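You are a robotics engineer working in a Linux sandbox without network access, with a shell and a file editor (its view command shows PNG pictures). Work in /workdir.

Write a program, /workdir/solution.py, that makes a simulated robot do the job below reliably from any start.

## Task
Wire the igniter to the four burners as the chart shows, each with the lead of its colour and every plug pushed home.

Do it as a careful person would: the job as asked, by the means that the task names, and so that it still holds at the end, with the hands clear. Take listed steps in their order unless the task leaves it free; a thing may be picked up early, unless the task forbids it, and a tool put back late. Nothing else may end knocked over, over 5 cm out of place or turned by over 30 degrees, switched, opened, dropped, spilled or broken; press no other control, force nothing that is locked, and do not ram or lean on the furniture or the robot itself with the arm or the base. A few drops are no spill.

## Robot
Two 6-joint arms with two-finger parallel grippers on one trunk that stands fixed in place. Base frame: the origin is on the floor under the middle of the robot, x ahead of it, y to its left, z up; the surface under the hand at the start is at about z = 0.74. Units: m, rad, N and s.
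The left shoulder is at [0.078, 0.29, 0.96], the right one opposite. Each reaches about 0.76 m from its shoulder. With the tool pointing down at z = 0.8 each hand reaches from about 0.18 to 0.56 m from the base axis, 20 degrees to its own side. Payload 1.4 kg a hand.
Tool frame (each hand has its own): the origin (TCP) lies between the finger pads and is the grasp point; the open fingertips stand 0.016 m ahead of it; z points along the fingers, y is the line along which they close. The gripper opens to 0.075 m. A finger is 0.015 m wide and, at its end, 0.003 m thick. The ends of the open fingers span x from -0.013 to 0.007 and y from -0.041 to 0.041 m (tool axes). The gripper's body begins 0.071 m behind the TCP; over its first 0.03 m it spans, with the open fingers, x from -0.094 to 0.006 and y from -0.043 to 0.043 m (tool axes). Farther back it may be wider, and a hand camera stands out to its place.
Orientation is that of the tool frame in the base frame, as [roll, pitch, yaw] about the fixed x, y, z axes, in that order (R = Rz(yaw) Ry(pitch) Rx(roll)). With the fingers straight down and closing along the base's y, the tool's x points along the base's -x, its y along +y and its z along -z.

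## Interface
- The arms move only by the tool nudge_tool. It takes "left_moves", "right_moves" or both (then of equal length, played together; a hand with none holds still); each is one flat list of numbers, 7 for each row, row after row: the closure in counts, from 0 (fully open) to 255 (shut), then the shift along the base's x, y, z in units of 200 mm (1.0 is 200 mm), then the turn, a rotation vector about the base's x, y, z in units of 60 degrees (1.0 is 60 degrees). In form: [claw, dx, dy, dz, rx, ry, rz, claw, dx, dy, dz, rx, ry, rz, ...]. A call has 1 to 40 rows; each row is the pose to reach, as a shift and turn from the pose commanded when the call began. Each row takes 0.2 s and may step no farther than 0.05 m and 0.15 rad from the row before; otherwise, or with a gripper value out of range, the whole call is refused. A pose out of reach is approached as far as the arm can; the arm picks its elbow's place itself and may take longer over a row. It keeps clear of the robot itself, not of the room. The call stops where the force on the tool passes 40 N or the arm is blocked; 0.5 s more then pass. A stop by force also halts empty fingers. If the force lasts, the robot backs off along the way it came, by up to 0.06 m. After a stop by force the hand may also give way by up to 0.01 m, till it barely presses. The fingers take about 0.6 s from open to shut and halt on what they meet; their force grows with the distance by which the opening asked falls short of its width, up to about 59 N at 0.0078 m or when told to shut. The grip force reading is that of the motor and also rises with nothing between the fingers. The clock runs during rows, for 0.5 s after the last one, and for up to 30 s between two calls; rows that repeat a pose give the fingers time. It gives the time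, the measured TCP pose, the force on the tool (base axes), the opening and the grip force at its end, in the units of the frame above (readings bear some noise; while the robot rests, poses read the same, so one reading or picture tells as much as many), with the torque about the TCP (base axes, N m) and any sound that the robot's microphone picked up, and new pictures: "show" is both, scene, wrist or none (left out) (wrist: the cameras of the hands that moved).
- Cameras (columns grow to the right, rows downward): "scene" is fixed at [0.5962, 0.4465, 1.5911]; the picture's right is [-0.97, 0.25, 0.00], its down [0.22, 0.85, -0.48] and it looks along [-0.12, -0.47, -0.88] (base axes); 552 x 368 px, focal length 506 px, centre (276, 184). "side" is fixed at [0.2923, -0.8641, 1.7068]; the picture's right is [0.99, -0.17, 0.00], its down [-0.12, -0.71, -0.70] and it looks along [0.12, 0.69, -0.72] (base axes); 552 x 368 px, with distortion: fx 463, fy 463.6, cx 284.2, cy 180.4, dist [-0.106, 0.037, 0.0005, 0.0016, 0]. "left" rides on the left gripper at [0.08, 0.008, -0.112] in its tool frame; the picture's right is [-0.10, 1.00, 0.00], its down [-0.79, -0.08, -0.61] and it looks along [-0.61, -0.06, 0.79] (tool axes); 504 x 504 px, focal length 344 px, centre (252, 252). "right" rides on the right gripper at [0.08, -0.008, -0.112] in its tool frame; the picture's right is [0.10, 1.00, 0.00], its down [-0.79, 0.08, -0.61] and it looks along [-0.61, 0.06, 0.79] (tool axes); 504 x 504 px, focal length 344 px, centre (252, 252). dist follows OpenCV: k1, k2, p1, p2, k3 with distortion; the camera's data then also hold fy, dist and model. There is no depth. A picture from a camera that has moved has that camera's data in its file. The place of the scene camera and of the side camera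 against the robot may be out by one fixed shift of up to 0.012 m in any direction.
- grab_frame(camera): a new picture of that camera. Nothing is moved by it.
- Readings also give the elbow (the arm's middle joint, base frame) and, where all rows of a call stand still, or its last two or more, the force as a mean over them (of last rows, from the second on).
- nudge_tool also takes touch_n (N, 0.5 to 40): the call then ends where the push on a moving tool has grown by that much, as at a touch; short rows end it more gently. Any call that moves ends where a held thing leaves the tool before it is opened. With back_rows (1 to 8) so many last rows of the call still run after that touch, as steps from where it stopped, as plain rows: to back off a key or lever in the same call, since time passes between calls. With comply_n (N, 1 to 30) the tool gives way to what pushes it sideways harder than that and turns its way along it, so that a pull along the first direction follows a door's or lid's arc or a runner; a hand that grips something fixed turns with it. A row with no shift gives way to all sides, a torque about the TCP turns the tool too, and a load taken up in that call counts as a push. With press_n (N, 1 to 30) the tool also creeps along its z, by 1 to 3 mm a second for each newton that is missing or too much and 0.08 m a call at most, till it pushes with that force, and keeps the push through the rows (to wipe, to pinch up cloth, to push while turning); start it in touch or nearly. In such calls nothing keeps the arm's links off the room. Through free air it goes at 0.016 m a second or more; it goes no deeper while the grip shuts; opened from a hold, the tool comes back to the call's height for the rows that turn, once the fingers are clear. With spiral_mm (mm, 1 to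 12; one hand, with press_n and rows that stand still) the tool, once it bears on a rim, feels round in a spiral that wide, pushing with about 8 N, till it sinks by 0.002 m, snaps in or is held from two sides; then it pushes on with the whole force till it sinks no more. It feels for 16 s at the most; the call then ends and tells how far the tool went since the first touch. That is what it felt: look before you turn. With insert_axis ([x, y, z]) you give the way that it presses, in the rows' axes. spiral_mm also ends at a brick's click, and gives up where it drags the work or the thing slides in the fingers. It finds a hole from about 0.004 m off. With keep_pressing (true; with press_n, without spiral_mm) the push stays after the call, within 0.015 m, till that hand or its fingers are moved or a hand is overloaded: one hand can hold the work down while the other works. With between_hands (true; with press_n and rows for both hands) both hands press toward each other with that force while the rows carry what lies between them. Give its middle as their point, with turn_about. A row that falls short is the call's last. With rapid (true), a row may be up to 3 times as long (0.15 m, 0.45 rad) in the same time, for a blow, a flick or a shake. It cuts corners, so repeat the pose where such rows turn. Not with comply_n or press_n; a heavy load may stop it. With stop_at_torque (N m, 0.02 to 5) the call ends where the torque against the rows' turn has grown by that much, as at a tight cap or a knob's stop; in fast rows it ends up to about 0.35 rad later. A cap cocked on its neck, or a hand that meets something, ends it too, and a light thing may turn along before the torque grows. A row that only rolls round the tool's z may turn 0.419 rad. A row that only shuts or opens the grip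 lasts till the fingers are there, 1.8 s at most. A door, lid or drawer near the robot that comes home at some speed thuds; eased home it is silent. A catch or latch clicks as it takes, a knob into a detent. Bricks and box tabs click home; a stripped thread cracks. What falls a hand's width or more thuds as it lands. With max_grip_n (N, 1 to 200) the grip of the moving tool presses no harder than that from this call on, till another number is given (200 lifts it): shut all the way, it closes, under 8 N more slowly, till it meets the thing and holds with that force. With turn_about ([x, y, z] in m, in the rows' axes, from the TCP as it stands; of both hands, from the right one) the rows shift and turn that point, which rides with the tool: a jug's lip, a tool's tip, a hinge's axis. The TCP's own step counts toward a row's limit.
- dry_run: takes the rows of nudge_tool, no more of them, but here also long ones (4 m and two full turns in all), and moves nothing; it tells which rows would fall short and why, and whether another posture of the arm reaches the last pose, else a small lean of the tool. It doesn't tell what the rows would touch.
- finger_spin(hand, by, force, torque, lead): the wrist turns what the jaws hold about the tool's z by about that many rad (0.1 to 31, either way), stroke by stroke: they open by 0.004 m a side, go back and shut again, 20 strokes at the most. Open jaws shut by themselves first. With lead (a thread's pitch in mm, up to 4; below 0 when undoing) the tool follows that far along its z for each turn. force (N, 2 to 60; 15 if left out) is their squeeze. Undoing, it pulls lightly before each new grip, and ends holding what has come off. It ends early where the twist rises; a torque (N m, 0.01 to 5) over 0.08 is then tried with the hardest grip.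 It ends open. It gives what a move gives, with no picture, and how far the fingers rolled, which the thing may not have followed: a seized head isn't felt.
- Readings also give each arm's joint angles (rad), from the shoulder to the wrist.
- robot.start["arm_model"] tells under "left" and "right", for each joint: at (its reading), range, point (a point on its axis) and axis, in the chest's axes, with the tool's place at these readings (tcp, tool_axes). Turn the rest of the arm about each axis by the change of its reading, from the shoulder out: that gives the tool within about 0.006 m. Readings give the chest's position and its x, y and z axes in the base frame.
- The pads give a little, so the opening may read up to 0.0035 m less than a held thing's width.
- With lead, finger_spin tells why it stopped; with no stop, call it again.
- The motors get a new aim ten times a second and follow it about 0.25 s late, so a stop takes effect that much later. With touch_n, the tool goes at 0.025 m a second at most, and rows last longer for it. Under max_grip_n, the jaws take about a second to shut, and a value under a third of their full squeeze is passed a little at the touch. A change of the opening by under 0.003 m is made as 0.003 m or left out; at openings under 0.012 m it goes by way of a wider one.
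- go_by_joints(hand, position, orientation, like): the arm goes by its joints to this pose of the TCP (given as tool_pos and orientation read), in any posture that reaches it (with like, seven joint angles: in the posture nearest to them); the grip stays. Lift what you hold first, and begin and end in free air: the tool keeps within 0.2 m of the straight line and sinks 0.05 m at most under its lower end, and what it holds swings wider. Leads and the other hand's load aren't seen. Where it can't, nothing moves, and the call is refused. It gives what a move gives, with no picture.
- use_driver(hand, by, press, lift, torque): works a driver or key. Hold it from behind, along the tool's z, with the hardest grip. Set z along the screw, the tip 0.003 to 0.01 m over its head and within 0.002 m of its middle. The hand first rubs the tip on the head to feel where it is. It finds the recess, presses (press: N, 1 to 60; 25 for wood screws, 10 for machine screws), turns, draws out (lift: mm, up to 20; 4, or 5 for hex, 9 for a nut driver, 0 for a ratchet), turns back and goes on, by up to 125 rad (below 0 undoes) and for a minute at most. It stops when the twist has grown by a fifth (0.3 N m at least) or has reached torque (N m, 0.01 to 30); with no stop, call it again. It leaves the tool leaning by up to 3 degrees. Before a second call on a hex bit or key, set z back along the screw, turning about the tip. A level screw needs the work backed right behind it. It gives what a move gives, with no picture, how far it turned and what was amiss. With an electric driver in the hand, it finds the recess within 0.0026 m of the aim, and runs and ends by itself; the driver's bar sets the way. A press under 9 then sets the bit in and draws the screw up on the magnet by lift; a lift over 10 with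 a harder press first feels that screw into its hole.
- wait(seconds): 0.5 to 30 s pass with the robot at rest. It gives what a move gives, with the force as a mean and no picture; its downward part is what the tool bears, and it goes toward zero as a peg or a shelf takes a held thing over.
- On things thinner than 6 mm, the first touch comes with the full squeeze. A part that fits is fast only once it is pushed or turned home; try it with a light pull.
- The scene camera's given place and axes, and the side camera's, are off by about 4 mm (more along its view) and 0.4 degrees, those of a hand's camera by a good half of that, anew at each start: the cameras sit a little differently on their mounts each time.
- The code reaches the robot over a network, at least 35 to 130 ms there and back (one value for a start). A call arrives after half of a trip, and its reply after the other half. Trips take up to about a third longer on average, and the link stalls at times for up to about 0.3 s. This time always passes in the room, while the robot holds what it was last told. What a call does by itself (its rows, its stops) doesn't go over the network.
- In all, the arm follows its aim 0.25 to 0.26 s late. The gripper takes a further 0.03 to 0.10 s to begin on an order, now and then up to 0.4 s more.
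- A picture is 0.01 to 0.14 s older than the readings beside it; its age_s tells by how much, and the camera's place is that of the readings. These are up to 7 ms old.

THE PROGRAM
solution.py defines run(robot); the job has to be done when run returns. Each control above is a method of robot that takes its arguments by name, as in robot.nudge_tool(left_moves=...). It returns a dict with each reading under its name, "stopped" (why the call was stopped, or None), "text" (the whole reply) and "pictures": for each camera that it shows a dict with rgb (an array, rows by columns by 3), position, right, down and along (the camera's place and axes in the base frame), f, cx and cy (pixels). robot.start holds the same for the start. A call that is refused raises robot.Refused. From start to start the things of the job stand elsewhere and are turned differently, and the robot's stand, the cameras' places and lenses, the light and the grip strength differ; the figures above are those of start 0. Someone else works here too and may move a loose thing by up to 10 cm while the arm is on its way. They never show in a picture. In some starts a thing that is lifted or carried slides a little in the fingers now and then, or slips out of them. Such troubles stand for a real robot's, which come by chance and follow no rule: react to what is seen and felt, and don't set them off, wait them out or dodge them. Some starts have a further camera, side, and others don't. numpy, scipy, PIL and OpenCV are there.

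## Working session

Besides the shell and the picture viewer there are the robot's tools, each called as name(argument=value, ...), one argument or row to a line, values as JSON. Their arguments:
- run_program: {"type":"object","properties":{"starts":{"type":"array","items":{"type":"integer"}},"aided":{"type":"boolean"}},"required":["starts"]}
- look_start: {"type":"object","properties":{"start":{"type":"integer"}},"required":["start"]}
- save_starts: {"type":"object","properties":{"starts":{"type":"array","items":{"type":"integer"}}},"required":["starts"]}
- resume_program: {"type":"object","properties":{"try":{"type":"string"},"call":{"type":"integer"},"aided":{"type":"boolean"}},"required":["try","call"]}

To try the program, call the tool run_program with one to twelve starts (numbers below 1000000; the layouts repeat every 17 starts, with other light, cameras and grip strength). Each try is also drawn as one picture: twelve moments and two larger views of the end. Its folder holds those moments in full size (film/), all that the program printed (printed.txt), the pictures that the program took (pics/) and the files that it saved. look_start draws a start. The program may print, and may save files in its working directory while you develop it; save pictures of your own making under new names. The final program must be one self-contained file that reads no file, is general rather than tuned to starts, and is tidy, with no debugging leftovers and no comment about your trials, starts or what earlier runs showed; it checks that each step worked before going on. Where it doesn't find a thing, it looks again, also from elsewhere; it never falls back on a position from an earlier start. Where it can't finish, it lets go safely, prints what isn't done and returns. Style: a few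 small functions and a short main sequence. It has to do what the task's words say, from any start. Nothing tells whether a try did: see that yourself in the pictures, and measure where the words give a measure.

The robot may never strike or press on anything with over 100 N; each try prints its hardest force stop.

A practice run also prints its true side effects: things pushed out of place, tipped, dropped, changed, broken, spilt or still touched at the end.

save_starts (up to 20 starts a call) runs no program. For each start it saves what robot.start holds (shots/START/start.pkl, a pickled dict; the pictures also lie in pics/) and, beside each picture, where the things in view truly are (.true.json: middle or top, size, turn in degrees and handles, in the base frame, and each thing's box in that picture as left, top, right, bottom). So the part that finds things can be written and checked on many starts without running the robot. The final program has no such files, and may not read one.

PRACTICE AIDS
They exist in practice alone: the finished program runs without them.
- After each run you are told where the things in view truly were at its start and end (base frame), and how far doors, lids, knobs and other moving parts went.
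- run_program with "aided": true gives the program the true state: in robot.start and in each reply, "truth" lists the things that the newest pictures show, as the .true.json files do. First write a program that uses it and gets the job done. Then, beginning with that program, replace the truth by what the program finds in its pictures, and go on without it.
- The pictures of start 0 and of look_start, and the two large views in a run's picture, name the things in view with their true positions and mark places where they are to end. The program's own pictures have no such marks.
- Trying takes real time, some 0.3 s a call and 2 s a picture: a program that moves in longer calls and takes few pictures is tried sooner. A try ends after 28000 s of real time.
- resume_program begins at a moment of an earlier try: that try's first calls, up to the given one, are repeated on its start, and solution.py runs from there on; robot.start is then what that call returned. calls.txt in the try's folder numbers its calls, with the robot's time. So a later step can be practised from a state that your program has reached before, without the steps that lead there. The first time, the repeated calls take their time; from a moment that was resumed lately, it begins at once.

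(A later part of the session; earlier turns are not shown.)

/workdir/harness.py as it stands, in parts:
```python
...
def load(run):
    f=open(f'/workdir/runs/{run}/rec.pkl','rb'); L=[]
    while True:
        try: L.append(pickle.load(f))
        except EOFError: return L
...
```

run_program(
  starts=[34,35,36,37,38,39,40,41,42,43,44,45],
  aided=true,
)

```text
start 34: the program ran to its end; ended at 1015 s after 394 calls; force stops 0; side effects: none; picture: runs/020_start34/film.png
truly, at the start (base frame, m): red ignition lead middle [0.377, 0.01, 0.743]; red lead plug middle [0.379, 0.207, 0.746], turned 2.0 degrees; red lead plug middle [0.391, -0.186, 0.746], turned -178.0 degrees; yellow ignition lead middle [0.337, -0.075, 0.743]; yellow lead plug middle [0.296, 0.117, 0.746], turned 13.0 degrees; yellow lead plug middle [0.393, -0.264, 0.746], turned -166.0 degrees; blue ignition lead middle [0.322, 0.09, 0.744]; blue lead plug middle [0.333, 0.287, 0.746], turned -2.0 degrees; blue lead plug middle [0.292, -0.103, 0.747], turned 156.0 degrees; white ignition lead middle [0.431, 0.039, 0.743]; white lead plug middle [0.45, 0.235, 0.746], turned -3.0 degrees; white lead plug middle [0.428, -0.158, 0.746], turned 177.0 degrees
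truly, at the end (base frame, m): red ignition lead middle [0.34, 0.001, 0.751]; red lead plug middle [0.467, 0.118, 0.776], turned -89.0 degrees; red lead plug middle [0.29, -0.18, 0.748], turned 158.0 degrees; yellow ignition lead middle [0.329, -0.086, 0.749]; yellow lead plug middle [0.267, 0.093, 0.746], turned 16.0 degrees; yellow lead plug middle [0.466, -0.186, 0.775], turned -89.0 degrees; blue ignition lead middle [0.342, 0.099, 0.753]; blue lead plug middle [0.467, 0.186, 0.776], turned -90.0 degrees; blue lead plug middle [0.374, -0.058, 0.75], turned -145.0 degrees; white ignition lead middle [0.335, -0.082, 0.753]; white lead plug middle [0.467, -0.059, 0.776], turned -93.0 degrees; white lead plug middle [0.322, -0.235, 0.747], turned 108.0 degrees
white plug: the plug is not in the fingers
red plug: the plug is not in the fingers
white plug: the plug is not in the fingers
white plug: the plug is not in the fingers
white plug: the plug is not in the fingers
blue plug: the plug does not go home
blue plug: the plug does not go home
Not done: socket 3 from the left has no red plug
Not done: socket 4 from the left has no yellow plug
Not done: socket 5 from the left has no blue plug
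Not done: socket 7 from the left has no white plug

start 35: the program ran to its end; ended at 920 s after 358 calls; force stops 0; side effects: none; picture: runs/020_start35/film.png
truly, at the start (base frame, m): red ignition lead middle [0.43, 0.0, 0.743]; red lead plug middle [0.45, 0.196, 0.746], turned -6.0 degrees; red lead plug middle [0.435, -0.196, 0.746], turned -180.0 degrees; yellow ignition lead middle [0.323, 0.025, 0.743]; yellow lead plug middle [0.329, 0.221, 0.746], turned 1.0 degrees; yellow lead plug middle [0.333, -0.172, 0.746], turned -180.0 degrees; blue ignition lead middle [0.411, 0.084, 0.743]; blue lead plug middle [0.449, 0.277, 0.746], turned -9.0 degrees; blue lead plug middle [0.389, -0.112, 0.746], turned 171.0 degrees; white ignition lead middle [0.475, 0.05, 0.743]; white lead plug middle [0.49, 0.246, 0.746], turned -2.0 degrees; white lead plug middle [0.475, -0.147, 0.746], turned 178.0 degrees
truly, at the end (base frame, m): red ignition lead middle [0.386, 0.065, 0.752]; red lead plug middle [0.435, 0.158, 0.748], turned -63.0 degrees; red lead plug middle [0.517, 0.06, 0.776], turned -90.0 degrees; yellow ignition lead middle [0.315, 0.025, 0.743]; yellow lead plug middle [0.328, 0.222, 0.746], turned -6.0 degrees; yellow lead plug middle [0.332, -0.171, 0.746], turned -173.0 degrees; blue ignition lead middle [0.424, 0.086, 0.756]; blue lead plug middle [0.516, 0.186, 0.776], turned -89.0 degrees; blue lead plug middle [0.517, -0.02, 0.776], turned -90.0 degrees; white ignition lead middle [0.261, 0.036, 0.723]; white lead plug middle [0.336, 0.156, 0.747], turned 132.0 degrees; white lead plug middle [0.342, -0.057, 0.748], turned 71.0 degrees
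white plug: the plug does not go home
red plug: the plug is no longer there
white plug: the plug is not in the fingers
red plug: the plug does not go home
red plug: the plug is no longer there
blue plug: the plug does not go home
white plug: the plug is not in the fingers
Not done: socket 2 from the left has no red plug
Not done: socket 4 from the left has no yellow plug
Not done: socket 6 from the left has no white plug
Not done: socket 7 from the left has no white plug
Not done: socket 8 from the left has no yellow plug

start 36: the program ran to its end; ended at 1198 s after 486 calls; force stops 0; side effects: none; picture: runs/020_start36/film.png
truly, at the start (base frame, m): red ignition lead middle [0.502, 0.01, 0.743]; red lead plug middle [0.492, 0.207, 0.746], turned 6.0 degrees; red lead plug middle [0.527, -0.185, 0.746], turned -171.0 degrees; yellow ignition lead middle [0.358, 0.187, 0.743]; yellow lead plug middle [0.368, 0.384, 0.746], turned -1.0 degrees; yellow lead plug middle [0.364, -0.01, 0.746], turned 179.0 degrees; blue ignition lead middle [0.406, 0.129, 0.743]; blue lead plug middle [0.411, 0.325, 0.746], turned 1.0 degrees; blue lead plug middle [0.417, -0.068, 0.746], turned -179.0 degrees; white ignition lead middle [0.468, 0.168, 0.743]; white lead plug middle [0.468, 0.365, 0.746], turned 3.0 degrees; white lead plug middle [0.485, -0.028, 0.746], turned -177.0 degrees
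truly, at the end (base frame, m): red ignition lead middle [0.416, 0.17, 0.763]; red lead plug middle [0.516, 0.218, 0.775], turned 90.0 degrees; red lead plug middle [0.517, 0.16, 0.776], turned -90.0 degrees; yellow ignition lead middle [0.422, 0.019, 0.768]; yellow lead plug middle [0.516, 0.12, 0.776], turned -90.0 degrees; yellow lead plug middle [0.517, -0.086, 0.776], turned -90.0 degrees; blue ignition lead middle [0.422, 0.18, 0.774]; blue lead plug middle [0.516, 0.286, 0.776], turned -90.0 degrees; blue lead plug middle [0.517, 0.08, 0.776], turned -90.0 degrees; white ignition lead middle [0.424, 0.045, 0.759]; white lead plug middle [0.517, 0.04, 0.776], turned -91.0 degrees; white lead plug middle [0.517, -0.018, 0.776], turned -90.0 degrees
yellow plug: the plug is no longer there
yellow plug: the plug does not go home
yellow plug: the plug is no longer there
yellow plug: the plug does not go home
yellow plug: the plug does not go home
yellow plug: the plug is no longer there

start 37: the program ran to its end; ended at 1171 s after 446 calls; force stops 0; side effects: none; picture: runs/020_start37/film.png
truly, at the start (base frame, m): red ignition lead middle [0.36, -0.118, 0.743]; red lead plug middle [0.372, 0.079, 0.746], turned -1.0 degrees; red lead plug middle [0.364, -0.315, 0.746], turned 179.0 degrees; yellow ignition lead middle [0.265, -0.106, 0.743]; yellow lead plug middle [0.265, 0.091, 0.746], turned 2.0 degrees; yellow lead plug middle [0.28, -0.303, 0.746], turned -178.0 degrees; blue ignition lead middle [0.442, 0.052, 0.743]; blue lead plug middle [0.451, 0.247, 0.746], turned -2.0 degrees; blue lead plug middle [0.45, -0.143, 0.746], turned 174.0 degrees; white ignition lead middle [0.43, -0.127, 0.744]; white lead plug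 middle [0.447, 0.068, 0.747], turned 3.0 degrees; white lead plug middle [0.431, -0.323, 0.746], turned -177.0 degrees
truly, at the end (base frame, m): red ignition lead middle [0.324, -0.101, 0.745]; red lead plug middle [0.349, 0.086, 0.749], turned -1.0 degrees; red lead plug middle [0.323, -0.282, 0.749], turned 156.0 degrees; yellow ignition lead middle [0.372, -0.132, 0.767]; yellow lead plug middle [0.467, -0.03, 0.776], turned -90.0 degrees; yellow lead plug middle [0.466, -0.236, 0.776], turned -90.0 degrees; blue ignition lead middle [0.349, 0.013, 0.753]; blue lead plug middle [0.467, 0.136, 0.776], turned -90.0 degrees; blue lead plug middle [0.324, -0.14, 0.748], turned -107.0 degrees; white ignition lead middle [0.366, -0.12, 0.763]; white lead plug middle [0.467, -0.11, 0.776], turned -91.0 degrees; white lead plug middle [0.467, -0.168, 0.776], turned -90.0 degrees
blue plug: the plug is not in the fingers
blue plug: the plug does not go home
red plug: the plug does not go home
red plug: the plug does not go home
red plug: the plug does not go home
blue plug: the plug is no longer there
red plug: the fingers did not close on the plug alone
Not done: socket 2 from the left has no red plug
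Not done: socket 3 from the left has no red plug
Not done: socket 5 from the left has no blue plug

start 38: the program ran to its end; ended at 1291 s after 522 calls; force stops 0; side effects: none; picture: runs/020_start38/film.png
truly, at the start (base frame, m): red ignition lead middle [0.408, -0.114, 0.744]; red lead plug middle [0.446, 0.076, 0.746], turned -7.0 degrees; red lead plug middle [0.41, -0.309, 0.746], turned -175.0 degrees; yellow ignition lead middle [0.324, 0.02, 0.743]; yellow lead plug middle [0.362, 0.214, 0.746], turned -8.0 degrees; yellow lead plug middle [0.304, -0.175, 0.746], turned 178.0 degrees; blue ignition lead middle [0.341, -0.129, 0.743]; blue lead plug middle [0.377, 0.063, 0.746], turned -11.0 degrees; blue lead plug middle [0.341, -0.325, 0.746], turned -179.0 degrees; white ignition lead middle [0.404, -0.037, 0.743]; white lead plug middle [0.402, 0.156, 0.746], turned -1.0 degrees; white lead plug middle [0.448, -0.226, 0.746], turned -170.0 degrees
truly, at the end (base frame, m): red ignition lead middle [0.327, -0.016, 0.757]; red lead plug middle [0.467, 0.068, 0.776], turned -90.0 degrees; red lead plug middle [0.284, -0.185, 0.748], turned 173.0 degrees; yellow ignition lead middle [0.284, 0.034, 0.744]; yellow lead plug middle [0.316, 0.223, 0.746], turned -11.0 degrees; yellow lead plug middle [0.302, -0.158, 0.746], turned -174.0 degrees; blue ignition lead middle [0.326, -0.017, 0.753]; blue lead plug middle [0.341, 0.129, 0.747], turned -32.0 degrees; blue lead plug middle [0.467, -0.07, 0.776], turned -91.0 degrees; white ignition lead middle [0.365, -0.128, 0.757]; white lead plug middle [0.467, -0.11, 0.776], turned -90.0 degrees; white lead plug middle [0.467, -0.168, 0.776], turned -90.0 degrees
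red plug: the plug does not go home
red plug: the plug does not go home
blue plug: the plug does not go home
blue plug: the plug does not go home
yellow plug: the plug does not go home
red plug: the plug does not go home
blue plug: the plug does not go home
Not done: socket 1 from the left has no blue plug
Not done: socket 3 from the left has no red plug
Not done: socket 4 from the left has no yellow plug
Not done: socket 8 from the left has no yellow plug

start 39: the program ran to its end; ended at 949 s after 388 calls; force stops 0; side effects: none; picture: runs/020_start39/film.png
truly, at the start (base frame, m): red ignition lead middle [0.383, 0.019, 0.746]; red lead plug middle [0.329, 0.209, 0.746], turned 100.0 degrees; red lead plug middle [0.462, -0.163, 0.746], turned 129.0 degrees; yellow ignition lead middle [0.302, -0.036, 0.743]; yellow lead plug middle [0.308, 0.161, 0.746], turned 1.0 degrees; yellow lead plug middle [0.313, -0.233, 0.746], turned -179.0 degrees; blue ignition lead middle [0.341, 0.062, 0.743]; blue lead plug middle [0.415, 0.239, 0.746], turned -26.0 degrees; blue lead plug middle [0.331, -0.129, 0.746], turned -175.0 degrees; white ignition lead middle [0.438, -0.109, 0.743]; white lead plug middle [0.446, 0.087, 0.746], turned 11.0 degrees; white lead plug middle [0.418, -0.305, 0.746], turned 175.0 degrees
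truly, at the end (base frame, m): red ignition lead middle [0.303, 0.009, 0.747]; red lead plug middle [0.331, 0.201, 0.746], turned 101.0 degrees; red lead plug middle [0.346, -0.172, 0.746], turned 61.0 degrees; yellow ignition lead middle [0.291, -0.037, 0.743]; yellow lead plug middle [0.304, 0.158, 0.746], turned -7.0 degrees; yellow lead plug middle [0.312, -0.232, 0.746], turned -175.0 degrees; blue ignition lead middle [0.283, 0.007, 0.746]; blue lead plug middle [0.358, -0.015, 0.747], turned -143.0 degrees; blue lead plug middle [0.314, -0.139, 0.746], turned -170.0 degrees; white ignition lead middle [0.373, -0.118, 0.766]; white lead plug middle [0.467, -0.11, 0.776], turned -91.0 degrees; white lead plug middle [0.467, -0.168, 0.776], turned 4.0 degrees
red plug: the plug is not in the fingers
blue plug: the plug does not go home
blue plug: the plug does not go home
blue plug: the plug does not go home
blue plug: the plug does not go home
blue plug: the plug does not go home
blue plug: the plug does not go home
Not done: socket 1 from the left has no blue plug
Not done: socket 2 from the left has no red plug
Not done: socket 3 from the left has no red plug
Not done: socket 4 from the left has no yellow plug
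Not done: socket 5 from the left has no blue plug
Not done: socket 8 from the left has no yellow plug

start 40: the program ran to its end; ended at 738 s after 287 calls; force stops 0; side effects: none; picture: runs/020_start40/film.png
truly, at the start (base frame, m): red ignition lead middle [0.419, 0.068, 0.744]; red lead plug middle [0.427, 0.26, 0.746], turned -11.0 degrees; red lead plug middle [0.463, -0.12, 0.746], turned -170.0 degrees; yellow ignition lead middle [0.282, 0.02, 0.743]; yellow lead plug middle [0.311, 0.214, 0.746], turned -6.0 degrees; yellow lead plug middle [0.268, -0.177, 0.746], turned 174.0 degrees; blue ignition lead middle [0.33, -0.112, 0.743]; blue lead plug middle [0.346, 0.084, 0.746], turned -2.0 degrees; blue lead plug middle [0.329, -0.309, 0.746], turned 178.0 degrees; white ignition lead middle [0.419, 0.002, 0.743]; white lead plug middle [0.455, 0.193, 0.746], turned 2.0 degrees; white lead plug middle [0.411, -0.192, 0.746], turned -172.0 degrees
truly, at the end (base frame, m): red ignition lead middle [0.366, 0.116, 0.753]; red lead plug middle [0.426, 0.275, 0.746], turned -37.0 degrees; red lead plug middle [0.467, 0.01, 0.776], turned -90.0 degrees; yellow ignition lead middle [0.293, -0.024, 0.75]; yellow lead plug middle [0.369, 0.155, 0.749], turned -20.0 degrees; yellow lead plug middle [0.255, -0.213, 0.746], turned 170.0 degrees; blue ignition lead middle [0.328, -0.042, 0.752]; blue lead plug middle [0.359, 0.083, 0.746], turned -41.0 degrees; blue lead plug middle [0.467, -0.07, 0.776], turned -90.0 degrees; white ignition lead middle [0.334, -0.086, 0.751]; white lead plug middle [0.339, 0.08, 0.747], turned -18.0 degrees; white lead plug middle [0.466, -0.168, 0.776], turned -91.0 degrees
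red plug: the plug is not in the fingers
white plug: the plug is not in the fingers
red plug: the plug is no longer there
blue plug: the plug is no longer there
blue plug: the plug does not go home
white plug: the plug is no longer there
yellow plug: the plug does not go home
Not done: socket 1 from the left has no blue plug
Not done: socket 2 from the left has no red plug
Not done: socket 4 from the left has no yellow plug
Not done: socket 6 from the left has no white plug
Not done: socket 8 from the left has no yellow plug

start 41: the program ran to its end; ended at 731 s after 280 calls; force stops 0; side effects: none; picture: runs/020_start41/film.png
truly, at the start (base frame, m): red ignition lead middle [0.422, -0.153, 0.744]; red lead plug middle [0.38, 0.04, 0.747], turned 9.0 degrees; red lead plug middle [0.46, -0.344, 0.746], turned 175.0 degrees; yellow ignition lead middle [0.388, -0.209, 0.743]; yellow lead plug middle [0.444, -0.02, 0.746], turned -12.0 degrees; yellow lead plug middle [0.346, -0.402, 0.746], turned 169.0 degrees; blue ignition lead middle [0.353, -0.184, 0.743]; blue lead plug middle [0.333, 0.01, 0.746], turned 4.0 degrees; blue lead plug middle [0.407, -0.372, 0.746], turned -167.0 degrees; white ignition lead middle [0.37, -0.092, 0.744]; white lead plug middle [0.402, 0.103, 0.746], turned -6.0 degrees; white lead plug middle [0.356, -0.288, 0.748], turned 176.0 degrees
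truly, at the end (base frame, m): red ignition lead middle [0.195, -0.15, 0.699]; red lead plug middle [0.255, -0.026, 0.751], turned -136.0 degrees; red lead plug middle [0.283, -0.222, 0.749], turned -43.0 degrees; yellow ignition lead middle [0.388, -0.209, 0.743]; yellow lead plug middle [0.444, -0.02, 0.746], turned -12.0 degrees; yellow lead plug middle [0.346, -0.402, 0.746], turned 168.0 degrees; blue ignition lead middle [0.254, -0.105, 0.743]; blue lead plug middle [0.318, 0.054, 0.748], turned -42.0 degrees; blue lead plug middle [0.323, -0.246, 0.75], turned -147.0 degrees; white ignition lead middle [0.333, -0.165, 0.753]; white lead plug middle [0.467, -0.16, 0.776], turned -90.0 degrees; white lead plug middle [0.354, -0.283, 0.749], turned -146.0 degrees
red plug: the plug does not go home
yellow plug: the plug is no longer there
blue plug: the plug does not go home
white plug: the plug is no longer there
red plug: the socket is not in sight
white plug: the plug is no longer there
blue plug: the plug does not go home
Not done: socket 1 from the left has no blue plug
Not done: socket 2 from the left has no red plug
Not done: socket 3 from the left has no red plug
Not done: socket 4 from the left has no yellow plug
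Not done: socket 5 from the left has no blue plug
Not done: socket 7 from the left has no white plug
Not done: socket 8 from the left has no yellow plug

start 42: the program ran to its end; ended at 943 s after 366 calls; force stops 0; side effects: none; picture: runs/020_start42/film.png
truly, at the start (base frame, m): red ignition lead middle [0.386, -0.114, 0.743]; red lead plug middle [0.383, 0.083, 0.746], turned 3.0 degrees; red lead plug middle [0.404, -0.31, 0.746], turned -177.0 degrees; yellow ignition lead middle [0.29, -0.134, 0.744]; yellow lead plug middle [0.314, 0.061, 0.747], turned -3.0 degrees; yellow lead plug middle [0.288, -0.33, 0.746], turned 179.0 degrees; blue ignition lead middle [0.302, 0.002, 0.743]; blue lead plug middle [0.286, 0.198, 0.746], turned 4.0 degrees; blue lead plug middle [0.335, -0.192, 0.746], turned -173.0 degrees; white ignition lead middle [0.435, -0.022, 0.743]; white lead plug middle [0.441, 0.175, 0.746], turned 1.0 degrees; white lead plug middle [0.445, -0.219, 0.746], turned -179.0 degrees; wiring chart middle [0.69, 0.071, 0.873], turned -89.0 degrees
truly, at the end (base frame, m): red ignition lead middle [0.34, 0.005, 0.75]; red lead plug middle [0.382, 0.109, 0.746], turned -55.0 degrees; red lead plug middle [0.467, 0.01, 0.776], turned -89.0 degrees; yellow ignition lead middle [0.343, -0.13, 0.751]; yellow lead plug middle [0.345, 0.048, 0.747], turned -19.0 degrees; yellow lead plug middle [0.467, -0.236, 0.776], turned -90.0 degrees; blue ignition lead middle [0.373, 0.028, 0.757]; blue lead plug middle [0.466, 0.136, 0.776], turned -89.0 degrees; blue lead plug middle [0.467, -0.07, 0.776], turned -91.0 degrees; white ignition lead middle [0.37, -0.032, 0.756]; white lead plug middle [0.368, 0.151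, 0.75], turned 5.0 degrees; white lead plug middle [0.467, -0.168, 0.776], turned -91.0 degrees
white plug: the plug is no longer there
red plug: the plug is no longer there
yellow plug: the plug is no longer there
blue plug: the plug does not go home
yellow plug: the plug is no longer there
white plug: the plug does not go home
white plug: the plug is no longer there
Not done: socket 2 from the left has no red plug
Not done: socket 4 from the left has no yellow plug
Not done: socket 6 from the left has no white plug

start 43: the program ran to its end; ended at 1135 s after 443 calls; force stops 0; side effects: none; picture: runs/020_start43/film.png
truly, at the start (base frame, m): red ignition lead middle [0.427, 0.0, 0.743]; red lead plug middle [0.435, 0.197, 0.746], turned 0.0 degrees; red lead plug middle [0.435, -0.197, 0.746], turned 180.0 degrees; yellow ignition lead middle [0.32, 0.005, 0.743]; yellow lead plug middle [0.332, 0.202, 0.746], turned 0.0 degrees; yellow lead plug middle [0.313, -0.192, 0.746], turned 172.0 degrees; blue ignition lead middle [0.352, -0.058, 0.743]; blue lead plug middle [0.394, 0.135, 0.746], turned -10.0 degrees; blue lead plug middle [0.325, -0.253, 0.746], turned 170.0 degrees; white ignition lead middle [0.46, -0.101, 0.743]; white lead plug middle [0.458, 0.096, 0.746], turned 3.0 degrees; white lead plug middle [0.478, -0.297, 0.746], turned -177.0 degrees
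truly, at the end (base frame, m): red ignition lead middle [0.4, 0.091, 0.752]; red lead plug middle [0.443, 0.23, 0.748], turned -36.0 degrees; red lead plug middle [0.517, 0.06, 0.776], turned -90.0 degrees; yellow ignition lead middle [0.301, 0.008, 0.742]; yellow lead plug middle [0.326, 0.198, 0.746], turned -9.0 degrees; yellow lead plug middle [0.344, -0.177, 0.746], turned -159.0 degrees; blue ignition lead middle [0.422, 0.083, 0.762]; blue lead plug middle [0.517, 0.186, 0.776], turned -90.0 degrees; blue lead plug middle [0.517, -0.02, 0.776], turned -90.0 degrees; white ignition lead middle [0.369, -0.033, 0.751]; white lead plug middle [0.517, -0.06, 0.776], turned -90.0 degrees; white lead plug middle [0.355, -0.133, 0.746], turned -140.0 degrees
white plug: the plug does not go home
white plug: the plug does not go home
red plug: the plug is no longer there
white plug: the plug does not go home
yellow plug: the plug is no longer there
white plug: the plug does not go home
yellow plug: the plug does not go home
Not done: socket 2 from the left has no red plug
Not done: socket 4 from the left has no yellow plug
Not done: socket 7 from the left has no white plug
Not done: socket 8 from the left has no yellow plug

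start 44: the program ran to its end; ended at 888 s after 348 calls; force stops 0; side effects: spark yellow lead a on the floor; spark yellow lead b on the floor; picture: runs/020_start44/film.png
truly, at the start (base frame, m): red ignition lead middle [0.478, 0.071, 0.743]; red lead plug middle [0.491, 0.267, 0.746], turned -1.0 degrees; red lead plug middle [0.482, -0.126, 0.746], turned 179.0 degrees; yellow ignition lead middle [0.355, 0.115, 0.743]; yellow lead plug middle [0.394, 0.308, 0.746], turned -9.0 degrees; yellow lead plug middle [0.331, -0.08, 0.746], turned 171.0 degrees; blue ignition lead middle [0.376, -0.04, 0.743]; blue lead plug middle [0.341, 0.154, 0.747], turned 14.0 degrees; blue lead plug middle [0.425, -0.23, 0.746], turned -168.0 degrees; white ignition lead middle [0.446, 0.029, 0.743]; white lead plug middle [0.456, 0.226, 0.746], turned -1.0 degrees; white lead plug middle [0.451, -0.168, 0.746], turned 179.0 degrees
truly, at the end (base frame, m): red ignition lead middle [0.374, 0.044, 0.751]; red lead plug middle [0.516, 0.118, 0.776], turned -90.0 degrees; red lead plug middle [0.37, -0.117, 0.746], turned -159.0 degrees; yellow ignition lead middle [0.251, 0.423, 0.003]; yellow lead plug middle [0.144, 0.264, 0.006], turned 140.0 degrees; yellow lead plug middle [0.284, 0.609, 0.006], turned 1.0 degrees; blue ignition lead middle [0.349, -0.032, 0.75]; blue lead plug middle [0.318, 0.159, 0.747], turned 14.0 degrees; blue lead plug middle [0.422, -0.209, 0.748], turned -157.0 degrees; white ignition lead middle [0.403, -0.011, 0.752]; white lead plug middle [0.423, 0.15, 0.749], turned -7.0 degrees; white lead plug middle [0.517, -0.118, 0.776], turned -90.0 degrees
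red plug: the plug does not go home
white plug: the plug does not go home
white plug: the plug is no longer there
blue plug: the plug does not go home
red plug: the plug does not go home
blue plug: the plug does not go home
white plug: the plug is no longer there
Not done: socket 1 from the left has no blue plug
Not done: socket 3 from the left has no red plug
Not done: socket 4 from the left has no yellow plug
Not done: socket 5 from the left has no blue plug
Not done: socket 6 from the left has no white plug
Not done: socket 8 from the left has no yellow plug

start 45: the program ran to its end; ended at 967 s after 384 calls; force stops 0; side effects: none; picture: runs/020_start45/film.png
truly, at the start (base frame, m): red ignition lead middle [0.377, 0.1, 0.743]; red lead plug middle [0.385, 0.297, 0.746], turned 0.0 degrees; red lead plug middle [0.385, -0.097, 0.746], turned 180.0 degrees; yellow ignition lead middle [0.281, 0.032, 0.743]; yellow lead plug middle [0.305, 0.227, 0.746], turned -5.0 degrees; yellow lead plug middle [0.272, -0.165, 0.746], turned 175.0 degrees; blue ignition lead middle [0.442, -0.014, 0.743]; blue lead plug middle [0.448, 0.182, 0.746], turned 2.0 degrees; blue lead plug middle [0.465, -0.208, 0.746], turned -173.0 degrees; white ignition lead middle [0.41, 0.114, 0.743]; white lead plug middle [0.437, 0.308, 0.746], turned -10.0 degrees; white lead plug middle [0.416, -0.081, 0.746], turned 180.0 degrees
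truly, at the end (base frame, m): red ignition lead middle [0.265, 0.109, 0.744]; yellow ignition lead middle [0.28, 0.035, 0.743]; yellow lead plug middle [0.272, -0.162, 0.746], turned 175.0 degrees; blue ignition lead middle [0.373, 0.181, 0.757]; blue lead plug middle [0.466, 0.286, 0.776], turned -90.0 degrees; blue lead plug middle [0.467, 0.08, 0.776], turned -90.0 degrees; white ignition lead middle [0.261, 0.154, 0.752]; white lead plug middle [0.325, 0.073, 0.748], turned 14.0 degrees
white plug: the plug does not go home
white plug: the plug does not go home
red plug: the plug does not go home
red plug: the plug is no longer there
white plug: the plug does not go home
white plug: the plug does not go home
white plug: the plug does not go home
Not done: socket 2 from the left has no red plug
Not done: socket 3 from the left has no red plug
Not done: socket 4 from the left has no yellow plug
Not done: socket 6 from the left has no white plug
Not done: socket 7 from the left has no white plug
Not done: socket 8 from the left has no yellow plug
```

```bash
cd /workdir && tail -qn1 runs/020_*/log.txt | head -3; grep -v -e calibrate -e survey -e heard: runs/020_start39/log.txt | cut -c1-200 | sed -n 5,95p
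```

```text
END calls 394 t 1014.5 real 2082 cpu 129
END calls 358 t 919.9 real 1821 cpu 118
END calls 486 t 1197.6 real 2276 cpu 130
chart 27 0 left {2: 'red', 1: 'red', 3: 'yellow', 7: 'yellow', 4: 'blue', 0: 'blue', 5: 'white', 6: 'white'} 0.88810074
JOB left red (-17.2,-112.2,-29.5|y-62 p0 r0) (41, 25, 0) 2
  above (-21.0,-113.5,-29.5|y-61 p-0 r0) 0.87
  near (-19.7,-114.8,-30.3|y-62 p-0 r-0) 0.92
  off [ 0.  -0.9  1.5 -5.3 -4.4  1.8]
  width 0.0117
  hold 49 (-1.2,0.0,-0.4|y-0 p-0 r-0) 0.17 w 0.0117 [([319, 240, 746], -168.0, 90), ([422, 39, 807], -74.0, 92)]
SETBACK the plug is not in the fingers
JOB right white (-33.4,136.6,-29.5|y101 p-0 r-0) (41, -10, -12) 5
  above (-34.0,138.8,-29.5|y101 p0 r-0) 0.79
  near (-33.3,139.3,-29.6|y101 p-0 r2) 0.37
  off [ 0.7 -0.5  0.3  1.5 -2.8 -3.7]
  width 0.0117
  hold 70 (-0.2,0.2,0.8|y-0 p2 r-0) 0.57 w 0.0117 [([425, -137, 814], -89.0, 92), ([414, -334, 747], 6.0, 90)]
  spot [ 0.   0.2 -0.2]
  hold 72 (-0.8,0.1,1.0|y-0 p2 r-0) 0.71 w 0.0117 [([445, -109, 775], -89.0, 91), ([414, -333, 746], 170.0, 90)]
  aimed (-28.2,-0.0,-0.6|y0 p0 r0)
  light -4.8 (-17.8,-2.0,0.7|y-0 p0 r-1) [-5.3, -0.4, 1.5]
  hard 20 0.8 snap [0.2, -0.1, -1.2]
  pull -1.5 None [3.6, 0.4, -0.1]
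JOB right white (-63.8,-285.6,-29.5|y-84 p0 r-0) (41, 0, 0) 6
  above (-63.6,-291.6,-29.5|y-85 p0 r-0) 0.58
  near (-64.0,-289.4,-28.8|y-85 p1 r-3) 0.89
  off [-0.4  0.8  0.   3.7  0.2  2.1]
  width 0.0117
  hold 96 (-0.6,0.1,0.3|y-0 p-0 r-0) 0.45 w 0.0117 [([467, -110, 776], -90.0, 90), ([425, -198, 813], -19.0, 91)]
  spot [ 0.  -0.4  0.1]
  hold 98 (-1.2,0.1,0.7|y-0 p1 r-0) 0.51 w 0.0117 [([467, -110, 776], -90.0, 90), ([444, -169, 775], -5.0, 91)]
  aimed (-28.8,-0.9,-0.6|y-0 p-0 r-0)
  light -3.6 (-16.6,-0.8,1.4|y-0 p0 r-0) [-4.2, -0.5, 0.6]
  hard 20 1.1 snap [1.1, 0.3, -1.5]
  pull -0.2 None [4.3, 1.0, -0.6]
JOB right blue (-64.7,289.5,-29.5|y61 p-0 r-0) (41, 0, 0) 0
  above (-62.6,290.8,-29.5|y61 p-0 r-0) 0.67
  near (-63.1,292.4,-30.5|y61 p0 r1) 0.53
  off [-1.   0.7 -0.1  0.8 -0.6  0.1]
  width 0.0117
  hold 122 (-0.3,0.4,0.2|y-1 p0 r0) 0.61 w 0.0117 [([421, 110, 815], -89.0, 90), ([313, -136, 746], -178.0, 90)]
  spot [ 0.  -0.5  0. ]
  resync [-1.1 -1.  -3.5 -3.6 -0.1 -0.7]
  resync [ 0.9  0.9  2.1  0.4 -4.7  0.7]
  hold 126 (-1.2,0.2,0.3|y-1 p1 r-0) 0.66 w 0.0117 [([442, 136, 776], -89.0, 90), ([313, -137, 746], -176.0, 90)]
  aimed (-27.9,-0.4,0.2|y-0 p-0 r0)
  light -3.9 (-16.9,1.0,5.5|y0 p0 r0) [-4.3, 0.2, 1.3]
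  hard 20 -5.8 None [-2.3, -2.5, -0.1]
  pull -23.9 None [-1.1, -0.6, -0.1]
  hold 133 (-0.3,0.3,-0.0|y-1 p-0 r0) 0.73 w 0.0117 [([421, 108, 807], -90.0, 90), ([313, -137, 746], -174.0, 90)]
  spot [ 0.  -0.4  0.4]
  resync [ 0.1 -0.8 -1.7  0.1  8.5 -3.9]
  resync [-0.2  1.1  1.8  2.2 -1.3  1.7]
  hold 137 (-0.6,0.3,0.1|y-1 p-1 r-0) 0.67 w 0.0117 [([444, 134, 779], -89.0, 90), ([313, -137, 746], -174.0, 90)]
  aimed (-27.8,-0.8,-0.3|y0 p-0 r-0)
  light -3.0 (-16.0,-0.4,4.5|y0 p1 r-0) [-4.8, 1.0, 1.1]
  hard 20 -4.6 None [-3.0, -3.9, 0.0]
  pull -25.2 None [-2.1, -3.7, -0.7]
  hold 144 (-0.3,0.3,0.0|y-1 p-1 r0) 0.67 w 0.0117 [([423, 108, 810], -90.0, 91), ([313, -137, 746], -173.0, 90)]
  spot [ 0.  -0.2  0.2]
  hold 146 (-1.4,0.3,0.3|y-1 p0 r-0) 0.6 w 0.0117 [([443, 136, 775], -89.0, 91), ([313, -137, 746], -173.0, 90)]
  aimed (-27.8,-0.1,0.5|y0 p0 r0)
  light -4.2 (-17.2,0.1,6.4|y0 p1 r-0) [-5.7, -0.8, 1.6]
  hard 20 -5.7 None [-1.9, -2.1, 0.5]
  pull -25.7 None [-0.3, 0.6, 0.6]
SETBACK the plug does not go home
JOB right blue (-100.6,154.8,-29.5|y19 p-0 r-0) (41, 0, 0) 0
  above (-100.7,155.9,-29.5|y19 p-0 r-0) 0.77
  near (-98.3,156.2,-29.6|y20 p-0 r1) 0.75
  off [ 1.  -0.1  0.8  2.5 -1.3 -1.7]
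  width 0.0117
  hold 172 (-0.0,0.4,-0.3|y-1 p-3 r-0) 0.71 w 0.0117 [([421, 109, 817], -89.0, 87), ([314, -140, 746], -171.0, 90)]
  spot [ 0.  -0.5 -0.1]
  hold 174 (-0.5,0.4,-0.2|y-1 p-4 r-1) 0.75 w 0.0117 [([441, 135, 778], -89.0, 90), ([314, -140, 746], -171.0, 90)]
  aimed (-28.8,-0.5,-0.3|y0 p0 r0)
  light -1.9 (-14.9,-1.1,5.0|y-0 p1 r-0) [-5.0, -1.5, 0.5]
  hard 20 -3.8 None [0.3, 1.3, 1.1]
  pull -24.2 None [0.0, -0.9, -0.3]
  hold 181 (-0.1,0.4,-0.4|y-1 p-3 r-0) 0.78 w 0.0117 [([421, 108, 809], -90.0, 87), ([314, -140, 746], -171.0, 90)]
  spot [ 0.  -0.2 -0. ]
  hold 183 (-0.2,0.4,-0.4|y-1 p-4 r-0) 0.79 w 0.0117 [([441, 135, 779], -89.0, 90), ([314, -140, 746], -171.0, 90)]
  aimed (-29.1,-0.2,0.6|y0 p-0 r-0)
  light -1.7 (-14.7,-1.5,5.3|y-0 p1 r-0) [-4.2, -1.5, 0.8]
  hard 20 -5.2 None [-0.8, -1.6, 0.6]
  pull -24.8 None [0.3, 2.4, -0.8]
  hold 190 (-0.5,0.3,-0.3|y-1 p-4 r-0) 0.79 w 0.0117 [([421, 109, 812], -90.0, 87), ([313, -140, 746], -171.0, 90)]
  spot [0.  0.  0.1]
  hold 192 (-0.3,0.4,-0.3|y-1 p-3 r-1) 0.73 w 0.0117 [([442, 135, 776], -89.0, 90), ([313, -140, 746], -171.0, 90)]
  aimed (-28.9,-0.3,-0.5|y0 p0 r-0)
  light -2.1 (-15.1,-1.5,6.2|y-0 p1 r-0) [-5.1, -0.7, 0.5]
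  hard 20 -3.5 None [-3.7, -5.5, 1.1]
  pull -24.4 None [0.4, 0.3, -0.4]
SETBACK the plug does not go home
JOB left blue (-109.0,123.0,-29.5|y-9 p-0 r-0) (41, 0, 0) 4
```

```bash
cd /workdir && cat > pushes.py <<'E'
import re,sys,glob,collections
R=[]
for f in sorted(glob.glob(f'runs/{sys.argv[1]}_*/log.txt')):
    for l in open(f):
        if l.startswith('JOB'): w=l.split(); job=(f.split('start')[1].split('/')[0],w[1][0],w[2][0],w[-1]); k=0
        elif l.startswith('  aimed'): a=[float(x) for x in re.findall(r'-?[\d.]+',l)]; k+=1
        elif l.startswith('  light'): li=[float(x) for x in re.findall(r'-?[\d.]+',l)]; R.append([job,k,a,li,[]])
        elif l.startswith(('  hard','  pull')): w=l.split(); R[-1][4].append(w[2]+('S' if 'snap' in l else '') if w[0]=='hard' else w[1])
T=collections.defaultdict(lambda:[0,0])
for job,k,a,li,o in R:
    ok=any('S' in x for x in o); T[job[1],job[3]][0]+=ok; T[job[1],job[3]][1]+=1
print(sorted(T.items())); print(sum(t[0] for t in T.values()),len(R))
if len(sys.argv)>2:
    for job,k,a,li,o in R:
        if k==1: print(*job,k,a[1:3],li[0],li[2:4],*o)
E
python pushes.py 020 v
```

```text
[(('l', '0'), [5, 7]), (('l', '1'), [2, 2]), (('l', '2'), [4, 24]), (('l', '3'), [0, 3]), (('l', '4'), [6, 37]), (('l', '5'), [1, 12]), (('l', '6'), [2, 23]), (('l', '7'), [1, 12]), (('r', '0'), [2, 25]), (('r', '1'), [2, 18]), (('r', '2'), [1, 4]), (('r', '3'), [2, 10]), (('r', '4'), [1, 10]), (('r', '5'), [6, 20]), (('r', '6'), [5, 8]), (('r', '7'), [3, 5])]
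43 220
34 r w 5 1 [0.4, -0.3] -4.7 [-0.8, -0.1] 0.9S -1.6
34 l w 6 1 [-1.2, -0.6] -5.2 [0.4, 3.6] -6.6 -24.7
34 r y 7 1 [-0.7, -1.3] -3.5 [-1.1, -0.5] 1.9S 0.4
34 r r 1 1 [-1.0, 0.4] -2.7 [-0.8, 4.5] -4.4 -26.1
34 l b 0 1 [-0.1, -0.4] -4.7 [1.1, 0.1] -1.1 -28.7
34 l b 4 1 [-0.7, -1.0] -5.0 [-2.0, 1.9] -6.1 -23.9
34 l b 4 1 [0.3, 0.2] -3.9 [-1.2, 4.1] -5.0 -23.0
35 l w 5 1 [-0.0, -0.8] -5.8 [-1.0, 4.7] -6.9 -25.5
35 l w 6 1 [-1.5, 0.8] -3.6 [-0.8, 6.7] -5.1 -24.1
35 l b 0 1 [0.7, -0.9] -4.5 [1.4, 0.6] 1.0S -0.4
35 l r 2 1 [-0.1, 0.3] -4.8 [-1.0, 5.2] -6.2 -25.9
35 l b 4 1 [-0.2, 0.3] -6.0 [-1.4, 4.3] -7.2 -24.6
35 l b 4 1 [-0.9, 0.6] -5.1 [-1.3, 5.0] -6.4 -24.5
35 l r 2 1 [0.3, 0.6] -4.3 [1.6, 0.5] 1.4S -0.4
36 l r 2 1 [0.5, 0.6] -8.4 [1.7, 1.7] -3.4S -5.1
36 l w 6 1 [-0.5, 0.6] -5.5 [1.1, 0.7] -1.1S -2.8
36 l w 5 1 [-1.3, 0.3] -8.4 [-1.9, 1.7] -9.6 -26.8
36 l b 4 1 [-0.4, 0.1] -7.4 [-2.0, 0.5] -8.4 -27.1
36 l r 1 1 [0.3, 1.5] -5.0 [1.4, -0.6] 0.7S -0.9
36 l b 0 1 [-0.3, 0.5] -3.2 [-0.3, -0.5] 2.1S 1.0
36 l y 7 1 [0.2, -0.4] -7.2 [-1.2, 5.3] -8.2 -24.3
36 r y 3 1 [-0.5, -1.0] -3.8 [-1.8, 0.9] 1.1S -2.2
36 l y 7 1 [-0.4, -0.0] -4.6 [-2.8, 7.0] -5.5 -24.5
36 l y 7 1 [-1.0, 0.9] -6.1 [-2.2, 5.5] -7.3 -25.0
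36 l y 7 1 [-0.8, 0.7] -6.0 [-2.7, 5.6] -7.5 -26.3
37 r b 0 1 [-0.2, 1.1] -3.8 [-0.5, 2.8] 1.6S -0.6
37 r w 6 1 [0.0, -0.2] -3.4 [-1.0, 0.1] 2.7S 1.0
37 r w 5 1 [0.2, -1.3] -3.3 [2.5, 1.5] -4.6 -25.5
37 l b 4 1 [-0.3, -1.2] -2.8 [0.2, 4.2] -4.3 -22.2
37 r r 1 1 [0.4, -0.1] -4.2 [0.1, 5.1] -5.6 -25.0
37 r r 2 1 [-0.5, 0.7] -4.0 [0.2, 5.5] -5.4 -26.6
37 l r 2 1 [-0.7, 0.8] -4.4 [-1.9, 2.9] -5.5 -22.4
37 r y 7 1 [0.6, 0.8] -3.4 [-0.8, 0.5] 2.9S 1.2
37 r y 3 1 [0.8, 0.6] -3.4 [2.4, 3.6] -4.3 -24.9
38 r w 6 1 [-0.2, 0.5] -3.2 [-1.1, 0.1] 2.8S 0.9
38 r r 1 1 [-0.2, 0.5] -3.2 [0.2, 4.2] -4.4 -24.2
38 r w 5 1 [-1.0, -0.1] -5.0 [1.3, 2.4] -5.7 -26.9
38 l r 2 1 [-0.5, 1.0] -5.7 [-0.9, 5.5] -6.7 -24.0
38 r b 0 1 [0.2, 0.2] -3.3 [1.3, 6.1] -4.6 -25.5
38 r b 0 1 [0.5, 0.9] -1.1 [-0.1, 5.4] -2.8 -25.0
38 r y 3 1 [0.6, 1.1] -4.6 [3.2, 3.0] -5.6 -24.2
38 r r 1 1 [0.8, 0.6] -2.4 [1.5, 4.9] -4.1 -25.3
38 r r 1 1 [-1.1, -0.6] -3.1 [-0.1, 4.6] -4.4 -24.4
38 l b 4 1 [1.4, -1.6] -4.4 [2.2, 0.5] 0.6S -2.1
38 r b 0 1 [-1.1, 0.0] -2.3 [-1.7, 4.6] -3.6 -25.4
39 r w 5 1 [-0.0, -0.6] -4.8 [-2.0, 0.7] 0.8S -1.5
39 r w 6 1 [-0.9, -0.6] -3.6 [-0.8, 1.4] 1.1S -0.2
39 r b 0 1 [-0.4, 0.2] -3.9 [1.0, 5.5] -5.8 -23.9
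39 r b 0 1 [-0.5, -0.3] -1.9 [-1.1, 5.0] -3.8 -24.2
39 l b 4 1 [0.8, -0.5] -4.2 [0.4, 3.8] -5.7 -24.8
39 l b 4 1 [-0.2, -0.1] -3.6 [-0.6, 5.1] -5.8 -25.3
39 l b 4 1 [0.8, -1.2] -3.8 [-1.1, 5.2] -5.5 -23.4
39 l b 4 1 [-0.1, 0.3] -5.3 [-0.8, 3.9] -6.9 -23.3
40 r w 6 1 [0.3, -0.4] -6.3 [-0.6, 1.4] -0.9S -3.1
40 l r 2 1 [0.2, -0.8] -5.2 [1.2, 0.8] 0.1S -2.7
40 r b 4 1 [-0.0, -0.8] -5.1 [1.7, 1.0] -6.1 -30.1
40 r b 4 1 [-0.1, 0.0] -5.1 [-1.6, 0.2] 0.1S -1.8
40 r y 3 1 [0.8, -0.2] -3.1 [1.0, 4.8] -4.2 -24.5
41 r r 1 1 [0.9, 0.1] -6.0 [1.9, 2.9] -7.3 -25.2
41 r b 4 1 [1.4, 1.2] -6.5 [4.1, 0.6] -7.7 -28.2
41 r w 5 1 [1.8, 0.6] -5.8 [3.9, -0.4] -6.9 -30.1
41 r b 0 1 [-1.0, -1.0] -3.8 [-0.1, 4.7] -5.6 -25.1
42 r w 6 1 [-0.4, 0.0] -5.8 [-2.1, 0.9] -0.8S -2.4
42 r r 2 1 [-0.9, -1.2] -3.5 [-2.3, 0.5] 2.0S -0.9
42 l b 4 1 [0.7, -1.2] -3.8 [1.4, -0.5] 1.0S -1.2
42 r y 7 1 [0.1, -0.8] -3.5 [0.6, 0.7] -0.2 -34.5
42 r b 0 1 [-0.1, -0.8] -3.7 [-1.0, 4.9] -5.6 -24.0
42 r b 0 1 [-0.0, 1.5] -4.7 [0.4, 4.8] -6.4 -25.2
42 r w 5 1 [0.1, -0.3] -5.1 [1.8, 0.4] -6.2 -25.8
43 r w 6 1 [-1.4, -0.9] -2.3 [0.5, 3.4] -3.3 -29.9
43 r w 5 1 [0.4, 0.7] -5.2 [2.1, 2.7] -6.3 -25.5
43 l r 2 1 [0.6, -1.0] -6.3 [-1.1, 1.0] -7.4 -25.4
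43 l w 6 1 [0.2, 0.3] -4.3 [0.5, 5.7] -5.9 -24.7
43 l b 0 1 [-0.1, 0.2] -3.7 [1.6, 0.9] 1.2S -0.3
43 r w 5 1 [0.1, 0.4] -4.7 [0.9, 2.8] -6.3 -25.8
43 l b 4 1 [0.6, -1.2] -4.2 [2.0, -0.1] 1.6S -0.8
43 l w 6 1 [-0.1, 1.2] -3.1 [-1.2, 6.0] -4.1 -24.7
43 l y 3 1 [-0.2, -0.6] -4.9 [-0.5, 3.9] -5.6 -25.1
44 l r 1 1 [0.1, -0.5] -3.4 [1.0, 0.1] 1.5S -0.1
44 l r 2 1 [-0.7, 0.3] -3.3 [-2.1, 5.3] -4.6 -25.2
44 l w 5 1 [-0.7, 0.2] -4.2 [-1.5, 4.7] -5.8 -28.5
44 l w 6 1 [-0.5, -0.8] -2.6 [1.7, -0.6] 4.2S 0.2
44 r b 4 1 [0.3, 1.4] -4.6 [1.1, 3.8] -6.1 -26.1
44 l r 2 1 [-0.0, 0.4] -4.4 [-1.2, 5.4] -5.2 -26.1
44 l b 4 1 [0.2, -0.3] -4.8 [-1.6, 5.9] -6.1 -24.9
45 l b 4 1 [0.0, 0.2] -4.1 [1.3, -0.3] 1.1S -0.5
45 l w 5 1 [0.4, -0.3] -4.8 [-2.0, 2.3] -5.8 -26.2
45 l b 0 1 [0.3, -0.0] -2.6 [1.2, -0.3] 2.9S 0.6
45 l w 6 1 [-0.5, 0.6] -1.9 [-2.6, 4.5] -3.1 -24.6
45 l r 2 1 [-0.3, 0.0] -3.7 [-1.9, 0.8] -4.2 -30.7
45 l w 6 1 [-0.0, -0.7] -1.8 [-1.4, 4.6] -4.4 -24.8
45 l w 6 1 [0.9, -1.1] -2.8 [-0.4, 4.2] -3.8 -25.5
45 l w 6 1 [-0.1, -0.1] -3.7 [-1.3, 4.2] -4.4 -25.0
```

```bash
cd /workdir && grep -n -m3 -B1 -A3 aimed runs/020_start35/log.txt | cut -c1-160 | head -12; python - <<'E'
import harness
L=harness.load('020_start35')
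for n in range(46,62):
    name,k,r=L[n]; m=k.get('left_moves') or k.get('right_moves') or []
    print(n,name,len(m)//7,k.get('show'),r['t'])
E
sed -n 48,60p runs/020_start35/calls.txt | cut -c1-100
```

```text
39-  hold 51 (-0.1,-0.2,0.8|y0 p0 r0) 0.69 w 0.012 [([494, -59, 775], -90.0, 91), ([462, -169, 746], 19.0, 90)]
40:  aimed (-28.1,-0.0,-0.8|y-0 p0 r0)
41-  light -5.8 (-18.8,-1.0,4.7|y0 p0 r0) [-8.5, 4.3, 2.0]
42-  hard 20 -6.9 None [-0.8, 0.2, 1.4]
43-  pull -25.5 None [-0.3, 1.2, -0.1]
--
47-  hold 60 (-0.6,-0.1,0.9|y0 p0 r0) 0.71 w 0.012 [([494, -59, 778], -90.0, 90), ([462, -169, 746], 20.0, 90)]
48:  aimed (-28.4,0.1,0.3|y-0 p-0 r0)
49-  light -5.7 (-18.7,-0.3,3.7|y0 p-0 r0) [-5.2, -0.6, 1.0]
50-  hard 20 -7.3 None [-1.3, -0.1, 1.6]
51-  pull -25.0 None [-1.1, -0.2, 0.9]
--
46 nudge_tool 7 None 113.4
47 nudge_tool 17 None 117.4
48 nudge_tool 3 None 118.6
49 nudge_tool 1 wrist 119.4
50 nudge_tool 13 None 123.2
51 nudge_tool 1 wrist 124.0
52 nudge_tool 10 None 126.8
53 nudge_tool 15 None 130.4
54 nudge_tool 16 None 134.2
55 nudge_tool 7 None 136.2
56 nudge_tool 3 None 137.4
57 nudge_tool 3 None 138.6
58 nudge_tool 1 wrist 139.4
59 nudge_tool 13 None 143.2
60 nudge_tool 1 wrist 144.0
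61 nudge_tool 10 None 146.8
48 118.6 s nudge_tool
49 119.4 s nudge_tool
50 123.2 s nudge_tool
51 124.0 s nudge_tool
52 126.8 s nudge_tool
53 130.4 s nudge_tool
54 134.2 s nudge_tool
55 136.2 s nudge_tool
56 137.4 s nudge_tool
57 138.6 s nudge_tool
58 139.4 s nudge_tool
59 143.2 s nudge_tool
60 144.0 s nudge_tool
```

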